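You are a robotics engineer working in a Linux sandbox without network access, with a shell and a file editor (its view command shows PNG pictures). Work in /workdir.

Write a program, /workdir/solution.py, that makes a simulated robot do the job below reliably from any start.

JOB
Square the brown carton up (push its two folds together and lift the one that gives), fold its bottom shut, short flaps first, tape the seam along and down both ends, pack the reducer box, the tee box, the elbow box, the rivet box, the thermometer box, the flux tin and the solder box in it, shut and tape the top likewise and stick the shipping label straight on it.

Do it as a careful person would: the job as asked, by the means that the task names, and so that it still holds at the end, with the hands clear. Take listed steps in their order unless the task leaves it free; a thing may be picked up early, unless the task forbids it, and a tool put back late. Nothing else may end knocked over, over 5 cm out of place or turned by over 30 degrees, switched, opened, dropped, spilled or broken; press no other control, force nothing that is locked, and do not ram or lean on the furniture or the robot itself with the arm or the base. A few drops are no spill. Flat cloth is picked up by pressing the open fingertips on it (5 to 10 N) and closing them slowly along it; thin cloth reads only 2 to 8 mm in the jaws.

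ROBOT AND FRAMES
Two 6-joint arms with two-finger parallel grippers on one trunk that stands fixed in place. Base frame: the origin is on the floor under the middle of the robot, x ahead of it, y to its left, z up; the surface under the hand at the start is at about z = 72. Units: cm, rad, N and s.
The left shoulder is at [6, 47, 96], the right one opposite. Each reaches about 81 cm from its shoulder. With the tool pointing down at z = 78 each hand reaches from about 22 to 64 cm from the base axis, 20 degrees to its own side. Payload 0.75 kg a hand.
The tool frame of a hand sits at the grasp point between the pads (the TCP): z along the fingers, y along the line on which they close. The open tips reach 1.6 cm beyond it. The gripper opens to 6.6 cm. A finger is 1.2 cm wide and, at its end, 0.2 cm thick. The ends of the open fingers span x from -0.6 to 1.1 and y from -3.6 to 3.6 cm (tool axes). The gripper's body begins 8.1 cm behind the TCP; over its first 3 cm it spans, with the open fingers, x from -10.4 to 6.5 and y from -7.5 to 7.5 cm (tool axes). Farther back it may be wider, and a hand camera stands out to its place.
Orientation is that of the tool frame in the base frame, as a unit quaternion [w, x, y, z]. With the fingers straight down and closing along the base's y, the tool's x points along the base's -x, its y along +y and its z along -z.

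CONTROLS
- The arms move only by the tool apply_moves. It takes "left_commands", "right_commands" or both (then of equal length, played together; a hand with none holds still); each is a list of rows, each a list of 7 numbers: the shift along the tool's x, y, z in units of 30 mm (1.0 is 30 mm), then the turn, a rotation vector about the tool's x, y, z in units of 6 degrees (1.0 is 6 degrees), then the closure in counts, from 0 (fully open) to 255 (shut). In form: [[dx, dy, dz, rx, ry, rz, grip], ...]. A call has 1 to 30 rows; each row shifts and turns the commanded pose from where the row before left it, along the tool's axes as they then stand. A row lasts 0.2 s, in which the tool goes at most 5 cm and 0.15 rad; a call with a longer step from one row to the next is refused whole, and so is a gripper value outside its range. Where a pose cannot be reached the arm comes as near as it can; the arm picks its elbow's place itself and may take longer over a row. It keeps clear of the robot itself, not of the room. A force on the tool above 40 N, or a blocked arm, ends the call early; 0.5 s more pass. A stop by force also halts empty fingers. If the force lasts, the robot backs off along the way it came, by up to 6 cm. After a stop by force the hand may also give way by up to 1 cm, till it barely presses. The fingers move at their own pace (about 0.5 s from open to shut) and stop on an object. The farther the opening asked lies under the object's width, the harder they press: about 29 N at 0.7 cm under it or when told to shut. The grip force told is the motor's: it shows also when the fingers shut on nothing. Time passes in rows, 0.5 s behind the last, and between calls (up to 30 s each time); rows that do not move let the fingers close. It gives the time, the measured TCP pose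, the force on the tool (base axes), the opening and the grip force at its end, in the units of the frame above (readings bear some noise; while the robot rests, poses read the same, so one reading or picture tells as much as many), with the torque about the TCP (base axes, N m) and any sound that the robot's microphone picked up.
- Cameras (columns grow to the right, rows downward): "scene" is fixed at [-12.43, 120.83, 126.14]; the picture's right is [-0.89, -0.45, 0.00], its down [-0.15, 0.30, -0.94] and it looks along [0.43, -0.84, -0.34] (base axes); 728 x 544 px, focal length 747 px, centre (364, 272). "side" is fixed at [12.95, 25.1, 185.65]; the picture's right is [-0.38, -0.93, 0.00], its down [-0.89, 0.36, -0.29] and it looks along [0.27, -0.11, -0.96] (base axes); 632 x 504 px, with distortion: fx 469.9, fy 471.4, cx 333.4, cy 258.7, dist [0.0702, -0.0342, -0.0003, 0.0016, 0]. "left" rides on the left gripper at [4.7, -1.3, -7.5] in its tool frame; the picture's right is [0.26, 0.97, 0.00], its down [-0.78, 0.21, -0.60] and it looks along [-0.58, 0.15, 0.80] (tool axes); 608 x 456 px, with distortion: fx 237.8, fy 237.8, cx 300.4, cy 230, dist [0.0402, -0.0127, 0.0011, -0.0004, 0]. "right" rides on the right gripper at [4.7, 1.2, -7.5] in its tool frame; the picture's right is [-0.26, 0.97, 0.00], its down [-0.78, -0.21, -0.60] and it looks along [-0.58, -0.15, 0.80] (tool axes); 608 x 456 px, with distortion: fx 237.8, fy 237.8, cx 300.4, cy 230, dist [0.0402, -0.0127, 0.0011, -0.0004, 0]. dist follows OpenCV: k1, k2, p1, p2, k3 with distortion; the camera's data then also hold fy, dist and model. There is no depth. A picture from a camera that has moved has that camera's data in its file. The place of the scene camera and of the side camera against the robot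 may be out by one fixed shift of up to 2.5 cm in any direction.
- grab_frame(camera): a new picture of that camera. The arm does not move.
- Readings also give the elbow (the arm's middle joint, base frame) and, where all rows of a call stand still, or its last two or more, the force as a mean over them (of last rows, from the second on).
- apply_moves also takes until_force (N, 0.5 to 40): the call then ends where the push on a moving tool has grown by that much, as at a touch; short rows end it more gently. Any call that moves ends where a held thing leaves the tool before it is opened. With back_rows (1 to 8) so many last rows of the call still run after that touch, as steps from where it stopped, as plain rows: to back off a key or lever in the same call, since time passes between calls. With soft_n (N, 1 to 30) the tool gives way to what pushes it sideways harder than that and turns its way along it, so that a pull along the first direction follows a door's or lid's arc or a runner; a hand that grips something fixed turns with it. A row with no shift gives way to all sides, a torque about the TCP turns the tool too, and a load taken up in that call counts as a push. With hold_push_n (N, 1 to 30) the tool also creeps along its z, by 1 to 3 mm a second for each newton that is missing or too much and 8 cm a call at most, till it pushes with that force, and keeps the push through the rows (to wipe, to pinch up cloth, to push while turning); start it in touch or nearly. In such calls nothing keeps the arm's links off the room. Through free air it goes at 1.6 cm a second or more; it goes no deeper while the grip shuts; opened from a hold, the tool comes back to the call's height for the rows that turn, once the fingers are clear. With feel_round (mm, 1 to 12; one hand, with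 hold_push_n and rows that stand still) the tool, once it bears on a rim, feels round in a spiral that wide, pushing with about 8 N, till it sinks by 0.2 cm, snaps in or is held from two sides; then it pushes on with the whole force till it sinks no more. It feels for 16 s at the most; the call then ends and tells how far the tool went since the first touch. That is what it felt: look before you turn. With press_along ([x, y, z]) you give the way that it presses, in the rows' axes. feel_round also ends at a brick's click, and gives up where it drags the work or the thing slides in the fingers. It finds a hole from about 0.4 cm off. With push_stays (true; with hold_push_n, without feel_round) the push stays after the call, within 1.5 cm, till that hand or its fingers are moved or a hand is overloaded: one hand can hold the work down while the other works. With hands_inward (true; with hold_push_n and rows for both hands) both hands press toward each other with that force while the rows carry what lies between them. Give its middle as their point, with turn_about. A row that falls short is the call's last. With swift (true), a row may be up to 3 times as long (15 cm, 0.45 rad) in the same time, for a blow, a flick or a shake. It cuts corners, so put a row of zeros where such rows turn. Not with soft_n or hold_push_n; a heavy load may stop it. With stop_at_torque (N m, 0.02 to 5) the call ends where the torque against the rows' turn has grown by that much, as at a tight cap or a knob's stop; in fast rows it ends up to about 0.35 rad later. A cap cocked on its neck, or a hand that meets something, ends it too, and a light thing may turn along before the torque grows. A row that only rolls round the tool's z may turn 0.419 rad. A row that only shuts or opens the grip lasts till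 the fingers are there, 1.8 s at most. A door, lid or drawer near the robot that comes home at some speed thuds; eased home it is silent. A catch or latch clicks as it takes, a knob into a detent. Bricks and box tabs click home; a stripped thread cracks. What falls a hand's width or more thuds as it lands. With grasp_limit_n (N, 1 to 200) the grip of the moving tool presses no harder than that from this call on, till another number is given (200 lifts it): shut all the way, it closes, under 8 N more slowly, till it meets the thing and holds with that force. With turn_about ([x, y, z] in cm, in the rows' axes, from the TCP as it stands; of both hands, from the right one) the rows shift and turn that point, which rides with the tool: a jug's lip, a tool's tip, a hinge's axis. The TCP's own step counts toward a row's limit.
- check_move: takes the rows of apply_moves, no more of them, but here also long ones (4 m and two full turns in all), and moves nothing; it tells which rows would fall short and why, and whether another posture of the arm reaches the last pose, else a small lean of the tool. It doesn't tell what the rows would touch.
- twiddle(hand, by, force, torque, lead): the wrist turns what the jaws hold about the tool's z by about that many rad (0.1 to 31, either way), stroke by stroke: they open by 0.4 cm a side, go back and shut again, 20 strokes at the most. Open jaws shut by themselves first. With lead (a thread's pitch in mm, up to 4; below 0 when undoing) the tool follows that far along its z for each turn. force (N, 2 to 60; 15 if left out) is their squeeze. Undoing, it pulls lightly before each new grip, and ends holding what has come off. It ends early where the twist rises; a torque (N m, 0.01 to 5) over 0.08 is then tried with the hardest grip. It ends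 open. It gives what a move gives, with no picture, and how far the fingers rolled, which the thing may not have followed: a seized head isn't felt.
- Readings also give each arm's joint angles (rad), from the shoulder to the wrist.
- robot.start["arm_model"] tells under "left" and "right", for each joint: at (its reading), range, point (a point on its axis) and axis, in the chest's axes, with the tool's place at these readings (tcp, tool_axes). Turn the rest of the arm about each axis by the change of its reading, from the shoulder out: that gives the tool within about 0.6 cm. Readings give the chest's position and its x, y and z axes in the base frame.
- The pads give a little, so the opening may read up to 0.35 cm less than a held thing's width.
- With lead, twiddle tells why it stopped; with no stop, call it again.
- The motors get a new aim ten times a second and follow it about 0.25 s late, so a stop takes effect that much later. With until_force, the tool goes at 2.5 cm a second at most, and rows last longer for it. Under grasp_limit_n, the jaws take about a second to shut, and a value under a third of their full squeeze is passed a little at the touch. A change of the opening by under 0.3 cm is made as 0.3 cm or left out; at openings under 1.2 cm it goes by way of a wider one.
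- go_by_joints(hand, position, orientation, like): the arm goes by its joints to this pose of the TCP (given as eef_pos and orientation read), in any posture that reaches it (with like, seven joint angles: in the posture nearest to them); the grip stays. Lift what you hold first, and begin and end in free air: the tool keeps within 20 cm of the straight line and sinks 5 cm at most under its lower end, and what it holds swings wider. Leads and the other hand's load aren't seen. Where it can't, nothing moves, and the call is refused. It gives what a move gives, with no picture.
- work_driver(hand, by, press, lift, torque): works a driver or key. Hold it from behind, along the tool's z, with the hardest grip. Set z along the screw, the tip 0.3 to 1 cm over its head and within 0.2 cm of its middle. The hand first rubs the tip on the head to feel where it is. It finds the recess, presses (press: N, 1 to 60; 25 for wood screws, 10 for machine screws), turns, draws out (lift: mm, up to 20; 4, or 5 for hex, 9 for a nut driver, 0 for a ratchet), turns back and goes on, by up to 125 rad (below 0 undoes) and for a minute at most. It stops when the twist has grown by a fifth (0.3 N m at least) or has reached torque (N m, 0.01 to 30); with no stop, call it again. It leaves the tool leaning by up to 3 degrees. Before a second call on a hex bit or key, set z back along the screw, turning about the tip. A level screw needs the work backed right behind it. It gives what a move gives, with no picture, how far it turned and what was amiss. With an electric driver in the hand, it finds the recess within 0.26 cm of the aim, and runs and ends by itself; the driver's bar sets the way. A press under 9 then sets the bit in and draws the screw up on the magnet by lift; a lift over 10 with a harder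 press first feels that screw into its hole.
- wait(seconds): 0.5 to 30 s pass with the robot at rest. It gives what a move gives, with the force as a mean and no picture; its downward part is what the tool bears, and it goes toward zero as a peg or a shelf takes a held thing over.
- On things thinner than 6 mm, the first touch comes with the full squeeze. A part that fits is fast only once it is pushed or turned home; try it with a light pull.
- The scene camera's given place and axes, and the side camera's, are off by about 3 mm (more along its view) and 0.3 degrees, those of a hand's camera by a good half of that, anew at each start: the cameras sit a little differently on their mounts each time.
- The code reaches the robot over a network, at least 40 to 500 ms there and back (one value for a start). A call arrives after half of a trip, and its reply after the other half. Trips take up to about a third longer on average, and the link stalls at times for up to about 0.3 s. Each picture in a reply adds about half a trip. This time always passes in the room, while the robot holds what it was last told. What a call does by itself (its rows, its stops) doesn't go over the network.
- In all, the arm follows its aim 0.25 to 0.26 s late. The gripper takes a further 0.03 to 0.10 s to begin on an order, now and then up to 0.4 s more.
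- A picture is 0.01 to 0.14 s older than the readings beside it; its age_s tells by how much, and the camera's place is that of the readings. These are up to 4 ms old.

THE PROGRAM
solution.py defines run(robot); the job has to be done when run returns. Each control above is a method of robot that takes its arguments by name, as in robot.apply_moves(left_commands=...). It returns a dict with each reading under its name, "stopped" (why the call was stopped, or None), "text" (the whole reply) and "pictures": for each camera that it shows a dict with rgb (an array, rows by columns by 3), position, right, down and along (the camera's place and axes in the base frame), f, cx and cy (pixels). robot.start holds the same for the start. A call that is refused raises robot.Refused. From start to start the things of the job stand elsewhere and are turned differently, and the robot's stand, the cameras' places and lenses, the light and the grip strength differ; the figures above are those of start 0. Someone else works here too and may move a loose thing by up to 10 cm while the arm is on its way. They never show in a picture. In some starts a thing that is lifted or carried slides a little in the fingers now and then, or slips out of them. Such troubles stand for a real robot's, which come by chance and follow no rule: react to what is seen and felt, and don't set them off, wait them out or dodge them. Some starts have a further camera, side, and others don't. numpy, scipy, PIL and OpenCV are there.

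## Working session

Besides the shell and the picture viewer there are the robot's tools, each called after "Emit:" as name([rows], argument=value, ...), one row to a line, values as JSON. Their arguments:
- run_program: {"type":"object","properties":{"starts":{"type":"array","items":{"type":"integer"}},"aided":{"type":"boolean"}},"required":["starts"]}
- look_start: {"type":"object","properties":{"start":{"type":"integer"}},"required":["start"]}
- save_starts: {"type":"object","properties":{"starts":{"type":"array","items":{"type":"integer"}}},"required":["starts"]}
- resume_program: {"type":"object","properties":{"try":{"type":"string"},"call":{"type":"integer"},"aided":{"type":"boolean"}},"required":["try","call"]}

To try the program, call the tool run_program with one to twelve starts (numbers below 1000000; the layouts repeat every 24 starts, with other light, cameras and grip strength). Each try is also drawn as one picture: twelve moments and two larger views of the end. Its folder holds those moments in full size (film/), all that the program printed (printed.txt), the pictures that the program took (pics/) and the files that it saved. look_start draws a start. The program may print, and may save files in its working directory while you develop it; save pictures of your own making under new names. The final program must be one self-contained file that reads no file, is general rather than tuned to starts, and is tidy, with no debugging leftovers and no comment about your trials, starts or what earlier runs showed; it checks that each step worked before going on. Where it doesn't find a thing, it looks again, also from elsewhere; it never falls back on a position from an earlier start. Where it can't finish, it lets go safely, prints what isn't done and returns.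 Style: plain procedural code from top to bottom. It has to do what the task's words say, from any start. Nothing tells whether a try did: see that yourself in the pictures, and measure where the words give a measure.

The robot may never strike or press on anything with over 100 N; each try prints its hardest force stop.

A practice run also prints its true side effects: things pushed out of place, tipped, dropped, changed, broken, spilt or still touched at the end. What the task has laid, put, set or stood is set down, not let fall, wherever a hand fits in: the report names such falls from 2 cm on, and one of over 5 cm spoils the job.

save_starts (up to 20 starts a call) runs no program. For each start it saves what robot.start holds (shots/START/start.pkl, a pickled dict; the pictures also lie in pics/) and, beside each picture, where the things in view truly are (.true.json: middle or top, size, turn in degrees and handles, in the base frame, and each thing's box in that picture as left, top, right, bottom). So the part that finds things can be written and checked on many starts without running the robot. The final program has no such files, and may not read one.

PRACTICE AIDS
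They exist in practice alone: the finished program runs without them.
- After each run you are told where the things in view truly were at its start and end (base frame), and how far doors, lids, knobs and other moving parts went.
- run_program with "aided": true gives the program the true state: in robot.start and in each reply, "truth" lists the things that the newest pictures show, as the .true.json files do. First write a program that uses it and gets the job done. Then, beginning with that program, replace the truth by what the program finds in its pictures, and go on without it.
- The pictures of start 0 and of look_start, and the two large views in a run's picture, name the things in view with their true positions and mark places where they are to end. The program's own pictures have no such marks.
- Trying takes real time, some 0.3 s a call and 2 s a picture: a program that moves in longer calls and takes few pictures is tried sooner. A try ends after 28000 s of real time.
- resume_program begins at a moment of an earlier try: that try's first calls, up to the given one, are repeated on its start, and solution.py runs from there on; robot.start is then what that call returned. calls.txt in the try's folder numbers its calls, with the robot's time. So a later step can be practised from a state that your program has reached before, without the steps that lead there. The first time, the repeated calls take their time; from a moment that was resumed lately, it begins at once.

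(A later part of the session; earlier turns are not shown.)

```bash
cd /workdir && cat dev/src/30_motion.py && cat dev/src/95_run.py
```

```text
# ---------------------------------------------------------------- poses to aim at

Aim = namedtuple("Aim", "p R opening push", defaults=(None, np.zeros(6)))  # push: force (N) and torque (N m)
NO_FORCE = np.zeros(3)


def leaning(azimuth, tilt, roll=0):
    """The tool leaning from straight down toward an azimuth; unrolled, its camera is on the trailing side."""
    return turn(Z, azimuth) @ turn(Y, -tilt) @ DOWNWARD @ turn(Z, roll)


def tips_at(point, R, opening=None, force=NO_FORCE):
    return Aim(point - 1.6 * R[:, 2], R, opening, np.r_[force, NO_FORCE])


def corner_at(point, R, opening=None, force=NO_FORCE):
    """Aims the fingertips' corners that lie away from the camera."""
    return tips_at(point + 0.6 * R[:, 0], R, opening, force)


def shifted(aim, shift):
    return Aim(aim.p + shift, aim.R, aim.opening)


def backed(aim, distance):
    return shifted(aim, -distance * aim.R[:, 2])


def measured(hand):
    return Aim(*tool_pose(hand, true_joints(hand)))


def aimed(hand):
    arm = S.arm[hand]
    return Aim(*tool_pose(hand, arm.q), arm.opening, arm.push)


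def true_joints(hand):
    return joints_in(S.reply, hand) + joint_offsets(hand, S.errors[hand])


def opening_of(hand):
    return S.reply[hand + "_opening"]


# ---------------------------------------------------------------- keeping clear

HAND_PARTS = {hand: [((-2.5, -7.5, -10.7), (2.5, 7.5, -8.1)), ((-2.8, -3, -22), (2.8, 3, -10.5)),
                     ((-10.8, -2.4, -13.8), (-2.5, 2.4, -10.2)),
                     ((4.2, 1.25 * m - 1.2, -9.4), (6.6, 1.25 * m + 1.2, -6.8))] for hand, m in MIRROR.items()}


def block_points(low, high):
    """Points along the edges of a block."""
    axes = [np.linspace(a, b, int((b - a) / 2) + 2) for a, b in zip(low, high)]
    points = grid(*axes)
    return points[((points == low) | (points == high)).sum(1) >= 2]


BODY_POINTS = {hand: np.vstack([block_points(*part) for part in parts]) for hand, parts in HAND_PARTS.items()}


def finger_points(opening):
    a, b, outer, s = grid([-1, 1], [-1, 1], [0, 1], [0, 1, 2, 3, 4, 5, 6, 8]).T
    stout = np.minimum(s, 6)
    return np.column_stack([a * (0.6 + 0.36 * stout), b * (opening / 2 + outer * (0.2 + 0.4 * stout)), 1.6 - s])


def hand_points(hand, opening, load=None):
    """Points on a hand and on the blocks that it carries, in the tool's axes."""
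    load = S.arm[hand].load if load is None else load
    return np.vstack([finger_points(opening), BODY_POINTS[hand]] + [block_points(*part) for part in load])


def hand_blocks(hand, aim):
    wide = S.arm[hand].opening / 2
    fingers = [((-1.4, -wide - 1, -1.5), (1.4, wide + 1, 1.6)), ((-2.6, -wide - 2.4, -8), (2.6, wide + 2.4, -1.5))]
    return [(aim.p, aim.R, low, high) for low, high in HAND_PARTS[hand] + fingers + S.arm[hand].load]


def gaps(points, blocks):
    """The distance of each point from the nearest block, given as origin, axes and two corners."""
    return np.min([gap_to_block((points - origin) @ R, low, high) for origin, R, low, high in blocks], 0)


def room(points, aims, blocks):
    """The least distance from the blocks of points that ride with the tool, at each of these poses."""
    return gaps(np.array([aim[0] + points @ aim[1].T for aim in aims]), blocks).min(1)


# ---------------------------------------------------------------- moving

Row = namedtuple("Row", "q opening push")


def adopt(hand):
    """Takes the pose in which the arm stands as the commanded one, as the robot does after a stop."""
    arm = S.arm[hand]
    arm.q, arm.sent = true_joints(hand), tool_pose(hand, joints_in(S.reply, hand))
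    arm.push, arm.way, arm.bias = np.zeros((3, 6))


def as_read(hand, q):
    return np.clip(q - joint_offsets(hand, S.errors[hand]) - S.arm[hand].bias, LOWEST + 0.004, HIGHEST - 0.004)


def command(hand, row):
    """The robot's row for these joint angles, led by what friction, weight and the push take away."""
    arm = S.arm[hand]
    arm.way = np.clip(arm.way + (row.q - arm.q) / 0.002, -1, 1)
    offsets = joint_offsets(hand, S.errors[hand])
    arm.q, arm.opening, arm.push = np.clip(row.q, LOWEST + offsets, HIGHEST + offsets), row.opening, row.push
    weight = norm(wrist_of(hand, *tool_pose(hand, row.q))[:2]) / 9.5
    lead = np.radians(vec(0.12, 0.15 + 0.09 * weight, 0.47, 0.2, 0.25, 0.12) * arm.way - vec(0, 0.1 * weight, 0, 0, 0, 0))
    if row.push.any():
        lead += GIVE * (jacobian(hand, row.q).T @ row.push)
    (p0, R0), (p, R) = arm.sent, tool_pose(hand, as_read(hand, row.q + lead))
    shift, spin = (p - p0) @ R0, rotvec_of(R0.T @ R)
    shift *= 4.95 / max(norm(shift), 4.95)
    spin *= 0.149 / max(norm(spin), 0.149)
    arm.sent = p0 + R0 @ shift, R0 @ rotation(spin)
    return [*map(float, shift / 3), *map(float, np.degrees(spin) / 6), float(np.clip(255 * (1 - row.opening / OPEN), 0, 255))]


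def play(rows, free=False):
    """Plays each hand's rows. Where they end in free air, the arm's error there is learnt."""
    count = max(map(len, rows.values()))
    audit(rows)  #D
    for first in range(0, count, 30):
        commands = {hand + "_commands": [command(hand, own[min(i, len(own) - 1)]) for i in range(first, min(first + 30, count))]
                    for hand, own in rows.items()}
        S.reply = S.robot.apply_moves(**commands)
        S.heard += re.findall(r"\w+", S.reply["text"].partition("heard:")[2].partition("\n")[0])
        report(rows)  #D
        for hand in HANDS:
            if S.reply["stopped"] or (hand in rows and hand + " hand out of reach" in S.reply["text"]):
                adopt(hand)
        check(not S.reply["stopped"], S.reply["stopped"])
    for hand in rows if free else ():
        S.arm[hand].bias += np.clip(true_joints(hand) - S.arm[hand].q, -0.03, 0.03) * vec(0.6, 0.6, 0.6, 0.2, 0.6, 0.2)


def straight_rows(hand, q, start, aim, count):
    spin = rotvec_of(start.R.T @ aim.R)
    rows = []
    for share in np.arange(1, count + 1) / count:
        q = posture_near(hand, start.p + share * (aim.p - start.p), start.R @ rotation(share * spin), q)
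        rows.append(Row(q, start.opening if aim.opening is None else aim.opening, start.push + share * (aim.push - start.push)))
    return rows


def rows_needed(start, aim, step, spin=0.125):
    steps = norm(aim.p - start.p) / step, norm(rotvec_of(start.R.T @ aim.R)) / spin, norm(aim.push - start.push) / 3
    return int(max(steps) + 0.999) or 1


def move(step=4.0, spin=0.125, rest=0, free=False, **ways):
    """Moves one hand or both, in step, along straight lines through their lists of aims."""
    ways = {hand: way if isinstance(way, list) else [way] for hand, way in ways.items()}
    rows = {hand: [Row(S.arm[hand].q, S.arm[hand].opening, S.arm[hand].push)] for hand in ways}
    for i in range(max(map(len, ways.values()))):
        legs = {hand: (Aim(*tool_pose(hand, rows[hand][-1].q), *rows[hand][-1][1:]), way[min(i, len(way) - 1)])
                for hand, way in ways.items()}
        count = max(rows_needed(*leg, step, spin) for leg in legs.values())
        for hand, leg in legs.items():
            rows[hand] += straight_rows(hand, rows[hand][-1].q, *leg, count)
    play({hand: own[1:] + own[-1:] * rest for hand, own in rows.items()}, free)


def set_fingers(hand, opening):
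    arm = S.arm[hand]
    play({hand: [Row(arm.q, opening, arm.push)] * 4})


def settle(*hands):
    """Brings hands in free air closer to their aims."""
    for _ in range(2):
        astray = [hand for hand in hands if norm(measured(hand).p - aimed(hand).p) > 0.2]
        for hand in astray:
            lag = S.arm[hand].q - true_joints(hand)
            S.arm[hand].way = np.where(np.abs(lag) > 0.002, np.sign(lag), S.arm[hand].way)
        if astray:
            play({hand: [Row(S.arm[hand].q, S.arm[hand].opening, S.arm[hand].push)] * 2 for hand in astray}, True)


def joint_paths(hand, aims):
    """For both postures of the wrist: the room (rad) to joint limits, stretched elbow and wrist, and the path."""
    paths = []
    for q in postures(hand, aims[0].p, aims[0].R):
        path = [q]
        for start, aim in zip(aims, aims[1:]):
            path += [row.q for row in straight_rows(hand, path[-1], start, aim, rows_needed(start, aim, 5, 0.25))]
        read = np.array(path) - joint_offsets(hand, S.errors[hand])
        margins = read - LOWEST, HIGHEST - read, read[:, 2] - ELBOW_BEND, np.abs(read[:, 4])
        paths.append((min(margin.min() for margin in margins), np.array(path)))
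    return paths


def effort(hand, q):
    """How much it takes to get to these joint angles."""
    return np.abs(q - S.arm[hand].q).sum() + 3 * (q[4] * S.arm[hand].q[4] < 0)


def posture_for(hand, aims):
    """Joint angles for the first of the aims from which the arm can follow the others."""
    margin, path = max(joint_paths(hand, aims), key=lambda choice: min(choice[0], 0.25) - 0.005 * effort(hand, choice[1][0]))
    if margin < 0.12: note("   MARGIN", hand, round(margin, 2), path[0], path.min(0), path.max(0))  #D
    return path[0]


def ease(hand, aims):
    """How much room (rad), up to what is ample, the joints have along these aims."""
    return min(0.4, max(margin for margin, _ in joint_paths(hand, aims)))


def joint_rows(hand, start, goal):
    poses = [Aim(*tool_pose(hand, q)) for q in np.linspace(start, goal, 11)]
    speed = max(max(norm(b.p - a.p) / 4.2, norm(rotvec_of(a.R.T @ b.R)) / 0.13) for a, b in zip(poses, poses[1:]))
    return list(np.linspace(start, goal, int(max(10 * speed, np.abs(goal - start).max() / 0.16)) + 2)[1:])


def detour(hand, q, shift):
    """Joint angles along a straight line from q."""
    start = Aim(*tool_pose(hand, q))
    return [q] + [row.q for row in straight_rows(hand, q, start, shifted(start, shift), int(norm(shift) / 4) + 1)]


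def clear_route(hand, goal, opening):
    """A way out, across and in to these joint angles that keeps the hand clear of everything."""
    other = HANDS[hand == "left"]
    blocks = obstacles() + hand_blocks(other, aimed(other))
    points = hand_points(hand, max(opening, S.arm[hand].opening))
    aside = -MIRROR[hand] * Y
    shifts = [0 * Z, 6 * Z, 12 * Z, 6 * Z + 10 * aside, 19 * Z, 14 * Z + 18 * aside]
    wanted = min(3.0, room(points, [tool_pose(hand, q) for q in (S.arm[hand].q, goal)], blocks).min() - 0.2)
    best = (-np.inf, [], [goal], [])
    for out, back in sorted(itertools.product(shifts, shifts), key=lambda pair: norm(pair[0]) + norm(pair[1])):
        leaving, coming = detour(hand, S.arm[hand].q, out), detour(hand, goal, back)[::-1]
        between = joint_rows(hand, leaving[-1], coming[0])
        read = np.array(leaving[1:] + coming[:-1]).reshape(-1, 6) - joint_offsets(hand, S.errors[hand])
        if (read < LOWEST - 0.1).any() or (read > HIGHEST + 0.1).any():
            continue
        ends = room(points, [tool_pose(hand, q) for q in leaving + coming], blocks).min() - wanted
        middle = room(points, [tool_pose(hand, q) for q in between], blocks)
        share = np.linspace(0, 1, len(middle))
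        score = min(ends, (middle - np.minimum(3.0, wanted + 1.0 * len(middle) * np.minimum(share, 1 - share))).min())
        if score > best[0]:
            best = (score, leaving[1:] if out.any() else [], between, coming[1:] if back.any() else [])
        if score >= 0:
            break
    if best[0] < 0: note("   ROUTE", hand, round(best[0], 1), round(wanted, 1))  #D
    check(best[0] > -3, f"the {hand} hand finds no clear way")
    return best[1:]


def flip_wrist(hand, q):
    """Goes by joints to the wrist's other posture, which rows cannot reach."""
    arm = S.arm[hand]
    read = as_read(hand, q)
    p, R = tool_pose(hand, read)
    S.reply = S.robot.go_by_joints(hand=hand, position=p.tolist(), like=np.insert(read, 2, 0).tolist(),
                                   orientation=np.roll(Rotation.from_matrix(R).as_quat(), 1).tolist())
    arm.q, arm.sent = q, (p, R)
    report([hand])  #D
    if S.reply["stopped"]:
        adopt(hand)
    check(not S.reply["stopped"], S.reply["stopped"])


def travel(hand, *aims, goal=None):
    """Takes a hand through free air to the first aim, in a posture that also suits the later ones."""
    goal = posture_for(hand, aims) if goal is None else goal
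    opening = S.arm[hand].opening if aims[0].opening is None else aims[0].opening
    leaving, between, coming = clear_route(hand, goal, opening)
    rows = [Row(q, S.arm[hand].opening, aims[0].push) for q in leaving]
    if goal[4] * S.arm[hand].q[4] < 0:
        if rows:
            play({hand: rows})
        flip_wrist(hand, between[-1])
        rows, between = [], between[-1:]
    play({hand: rows + [Row(q, opening, aims[0].push) for q in between + coming]}, True)

# ---------------------------------------------------------------- the job

TRIES = 4


def closing(end):
    return [(f"fold the short {end} flaps and the far one", fold_first_flaps), (f"fold the near {end} flap", fold_near_flap),
            (f"tape the {end} seam", tape_seam)]


STEPS = [("look over the table", survey), ("square the carton up", square_and_lock), ("stand it on its top", stand_up),
         *closing("bottom"), ("tip the carton onto its side", tip_onto_side), ("stand it on its bottom", tip_upright),
         ("spread the top flaps", spread_long_flaps), *[(f"pack the {name}", partial(pack, name)) for name in ITEMS],
         *closing("top"), ("stick the label on", stick_label)]


def begin(robot):
    S.robot, S.reply, S.heard = robot, robot.start, []
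    S.overview = "side" if "side" in robot.start["pictures"] else "scene"
    S.errors = {"left": np.zeros(12), "right": np.zeros(12), S.overview: np.zeros(6)}
    S.wood, S.board, S.things, S.stance, S.back = {}, {}, {}, None, 59.0
    S.sizes = {name: item[1:] for name, item in ITEMS.items()} | {name: (*size, 0) for name, size in FLAT_THINGS.items()}
    S.arm = {hand: SimpleNamespace(opening=OPEN, load=[], put_back=None) for hand in HANDS}
    for hand in HANDS:
        adopt(hand)


def stand_back(hand):
    """Puts back what a hand still holds, lets go and takes the hand out of the way."""
    arm = S.arm[hand]
    for _ in range(3):
        with suppress(Trouble, S.robot.Refused):
            if arm.put_back:
                move(rest=3, **{hand: shifted(aimed(hand), 0 * Z)})
                if opening_of(hand) > 1:
                    arm.put_back()
                arm.load, arm.put_back = [], None
            loose = Aim(*aimed(hand)[:2], max(arm.opening, 2.5))
            move(rest=2, **{hand: loose})
            if loose.p[2] < 100:
                move(step=2, **{hand: shifted(backed(loose, 7), 3 * Z)})
            park(hand)
            return


def carry_out(words, step):
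    """Tries a step a few times, each time from what is then seen. Tells whether it was done."""
    for S.failures in range(TRIES):
        try:
            step()
            return True
        except (Trouble, S.robot.Refused) as trouble:
            print(f"Trying to {words}: {trouble}")
            note("TROUBLE", words, trouble, S.reply["text"][:300] if S.reply["stopped"] else ""); peek("side", "scene")  #D
        for hand in HANDS:
            stand_back(hand)
        if any(arm.put_back for arm in S.arm.values()):
            break
    return False


def run(robot):
    robot = Spy(robot)  #D
    begin(robot)
    for number, (words, step) in enumerate(STEPS):
        if not checkpoint(number, words): continue  #D
        if not carry_out(words, step):
            print("Not done:", "; ".join(words for words, _ in STEPS[number:]))
            return
    checkpoint(len(STEPS), "end")  #D
    print("The carton is packed, taped and labelled.")
```

```bash
cd /workdir && cat dev/src/10_geometry.py dev/src/20_arm.py
```

```text
"""Squares up a flat carton, tapes its bottom, packs it, tapes its top and labels it.

Lengths are in cm, forces in N, joint angles in rad and all other angles in degrees.
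"""
import itertools
import re
from collections import namedtuple
from contextlib import suppress
from functools import partial
from types import SimpleNamespace

import cv2
import numpy as np
from scipy.optimize import minimize
from scipy.spatial.transform import Rotation


class Trouble(Exception):
    """A step has not done what it should."""


S = SimpleNamespace()  # the robot and all that is known about it and the table
HANDS = ("left", "right")
TABLE = 72.0
X, Y, Z = np.eye(3)
CORNERS = np.array(list(itertools.product((-1.0, 1.0), repeat=3)))


def check(condition, complaint):
    if not condition:
        raise Trouble(complaint)


# ---------------------------------------------------------------- geometry

def vec(*values):
    return np.array(values, float)


def norm(v):
    return float(np.linalg.norm(v))


def unit(v):
    return np.asarray(v, float) / norm(v)


def cos(degrees):
    return np.cos(np.radians(degrees))


def sin(degrees):
    return np.sin(np.radians(degrees))


def wrap(degrees, period=360):
    return (degrees + period / 2) % period - period / 2


def heading(azimuth):
    return vec(cos(azimuth), sin(azimuth), 0)


def azimuth_of(v):
    return float(np.degrees(np.arctan2(v[1], v[0])))


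def rotation(rotvec):
    return Rotation.from_rotvec(rotvec).as_matrix()


def rotvec_of(R):
    return Rotation.from_matrix(R).as_rotvec()


def turn(axis, degrees):
    return rotation(np.radians(degrees) * axis)


def frame(z, y):
    """Axes with the given z, and with y as near as can be to the given y."""
    z = unit(z)
    y = unit(y - z * (y @ z))
    return np.column_stack([np.cross(y, z), y, z])


def grid(*axes):
    return np.stack(np.meshgrid(*axes, indexing="ij"), -1).reshape(-1, len(axes))


def span(reach, step):
    """Evenly spaced values from -reach to reach, with 0 among them."""
    count = int(round(reach / step))
    return step * np.arange(-count, count + 1)


def placed(points, pose):
    """Points of a thing that stands at pose = (x, y, yaw)."""
    return np.asarray(points, float) @ turn(Z, pose[2]).T + vec(pose[0], pose[1], 0)


def gap_to_block(points, low, high):
    """Distances of points from a block with these corners; negative inside it."""
    beyond = np.maximum(np.asarray(low) - points, points - np.asarray(high))
    return np.linalg.norm(np.maximum(beyond, 0), axis=-1) + np.minimum(beyond.max(-1), 0)


def least_squares(residuals, x, middle, sigma, scale, rounds=3):
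    """Robust Gauss-Newton fit of x, which beforehand is known to be middle +- sigma."""
    for _ in range(rounds):
        r = residuals(x)
        J = np.column_stack([(residuals(x + step) - r) * 1e3 for step in np.diag(sigma) * 1e-3])
        weighted = J.T / (1 + (r / scale) ** 2) / 4
        x = x - sigma * np.linalg.solve(weighted @ J + np.eye(len(x)), weighted @ r + (x - middle) / sigma)
    return x


def climb(score, x, steps):
    """The x near the given one with the highest score."""
    for share in (1, -0.5):
        simplex = np.vstack([x, x + share * np.diag(steps)])
        x = minimize(lambda x: -score(x), x, method="Nelder-Mead", options=dict(initial_simplex=simplex, maxfev=150)).x
    return x

# ---------------------------------------------------------------- the arms

SHOULDER = {"left": vec(6, 47, 96), "right": vec(6, -47, 96)}
MIRROR = {"left": -1, "right": 1}
UPPER_ARM, FOREARM, HAND_LENGTH = np.hypot(30, 5.955), 30.0, 19.97
ELBOW_BEND = np.arctan2(5.955, 30)
LOWEST = vec(-3.054, -1.815, 0.035, -3.054, -1.8326, -3.054)
HIGHEST = vec(3.054, 1.2217, 3.1067, 3.054, 2.199, 3.054)
GIVE = np.radians(vec(0.78, 0.2, 0.17, 2, 0.33, 2.5))  # how far the joints yield per N m
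OPEN = 6.6


def about_z(angle):
    c, s = np.cos(angle), np.sin(angle)
    return np.array([[c, -s, 0], [s, c, 0], [0, 0, 1]])


def about_y(angle):
    c, s = np.cos(angle), np.sin(angle)
    return np.array([[c, 0, s], [0, 1, 0], [-s, 0, c]])


def joints_in(reply, hand):
    return np.delete(np.array(reply[hand + "_joint angles"], float), 2)


def elbow_of(hand, q):
    return SHOULDER[hand] + UPPER_ARM * (about_z(MIRROR[hand] * q[0]) @ about_y(q[1] + ELBOW_BEND))[:, 2]


def tool_pose(hand, q):
    m = MIRROR[hand]
    forearm = about_z(m * q[0]) @ about_y(q[1] + q[2])
    R = forearm @ about_z(m * q[3]) @ about_y(q[4]) @ about_z(m * q[5])
    return elbow_of(hand, q) + FOREARM * forearm[:, 2] + HAND_LENGTH * R[:, 2], R


def wrist_of(hand, p, R):
    """The middle of the wrist, from the shoulder."""
    return p - HAND_LENGTH * R[:, 2] - SHOULDER[hand]


def postures(hand, p, R):
    """The two sets of joint angles that bring the tool to a pose, or as near to it as the arm reaches."""
    m = MIRROR[hand]
    wrist = wrist_of(hand, p, R)
    d = min(norm(wrist), UPPER_ARM + FOREARM - 0.01)
    waist = np.arctan2(wrist[1], wrist[0])
    lean = np.arctan2(np.hypot(wrist[0], wrist[1]), wrist[2])
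    upper = lean - np.arccos((UPPER_ARM ** 2 + d ** 2 - FOREARM ** 2) / (2 * UPPER_ARM * d))
    fore = lean + np.arccos((FOREARM ** 2 + d ** 2 - UPPER_ARM ** 2) / (2 * FOREARM * d))
    M = (about_z(waist) @ about_y(fore)).T @ R
    return [vec(m * waist, upper - ELBOW_BEND, fore - upper + ELBOW_BEND,
                m * np.arctan2(s * M[1, 2], s * M[0, 2]), s * np.arccos(np.clip(M[2, 2], -1, 1)),
                m * np.arctan2(s * M[2, 1], -s * M[2, 0])) for s in (1, -1)]


def posture_near(hand, p, R, near):
    """The joint angles for a pose that follow on smoothly from those given."""
    choices = postures(hand, p, R)
    for q in choices:
        q[[3, 5]] += 2 * np.pi * np.round((near - q)[[3, 5]] / (2 * np.pi))
    return min(choices, key=lambda q: np.abs(q - near).sum())


def jacobian(hand, q):
    """Motion of the tool (m, rad) per rad of each joint."""
    p, R = tool_pose(hand, q)
    moved = [tool_pose(hand, q + step) for step in 1e-5 * np.eye(6)]
    return np.column_stack([np.r_[(p2 - p) / 100, rotvec_of(R2 @ R.T)] for p2, R2 in moved]) / 1e-5


DOWNWARD = np.diag([-1.0, 1, -1])
TO_JOINTS = {hand: np.linalg.inv(jacobian(hand, postures(hand, SHOULDER[hand] + vec(32, 0, -16), DOWNWARD)[0]))
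             for hand in HANDS}


def joint_offsets(hand, error):
    """How far the joints are off their readings, from the tool's shift and turn in a middling pose."""
    return TO_JOINTS[hand] @ error[6:]
```

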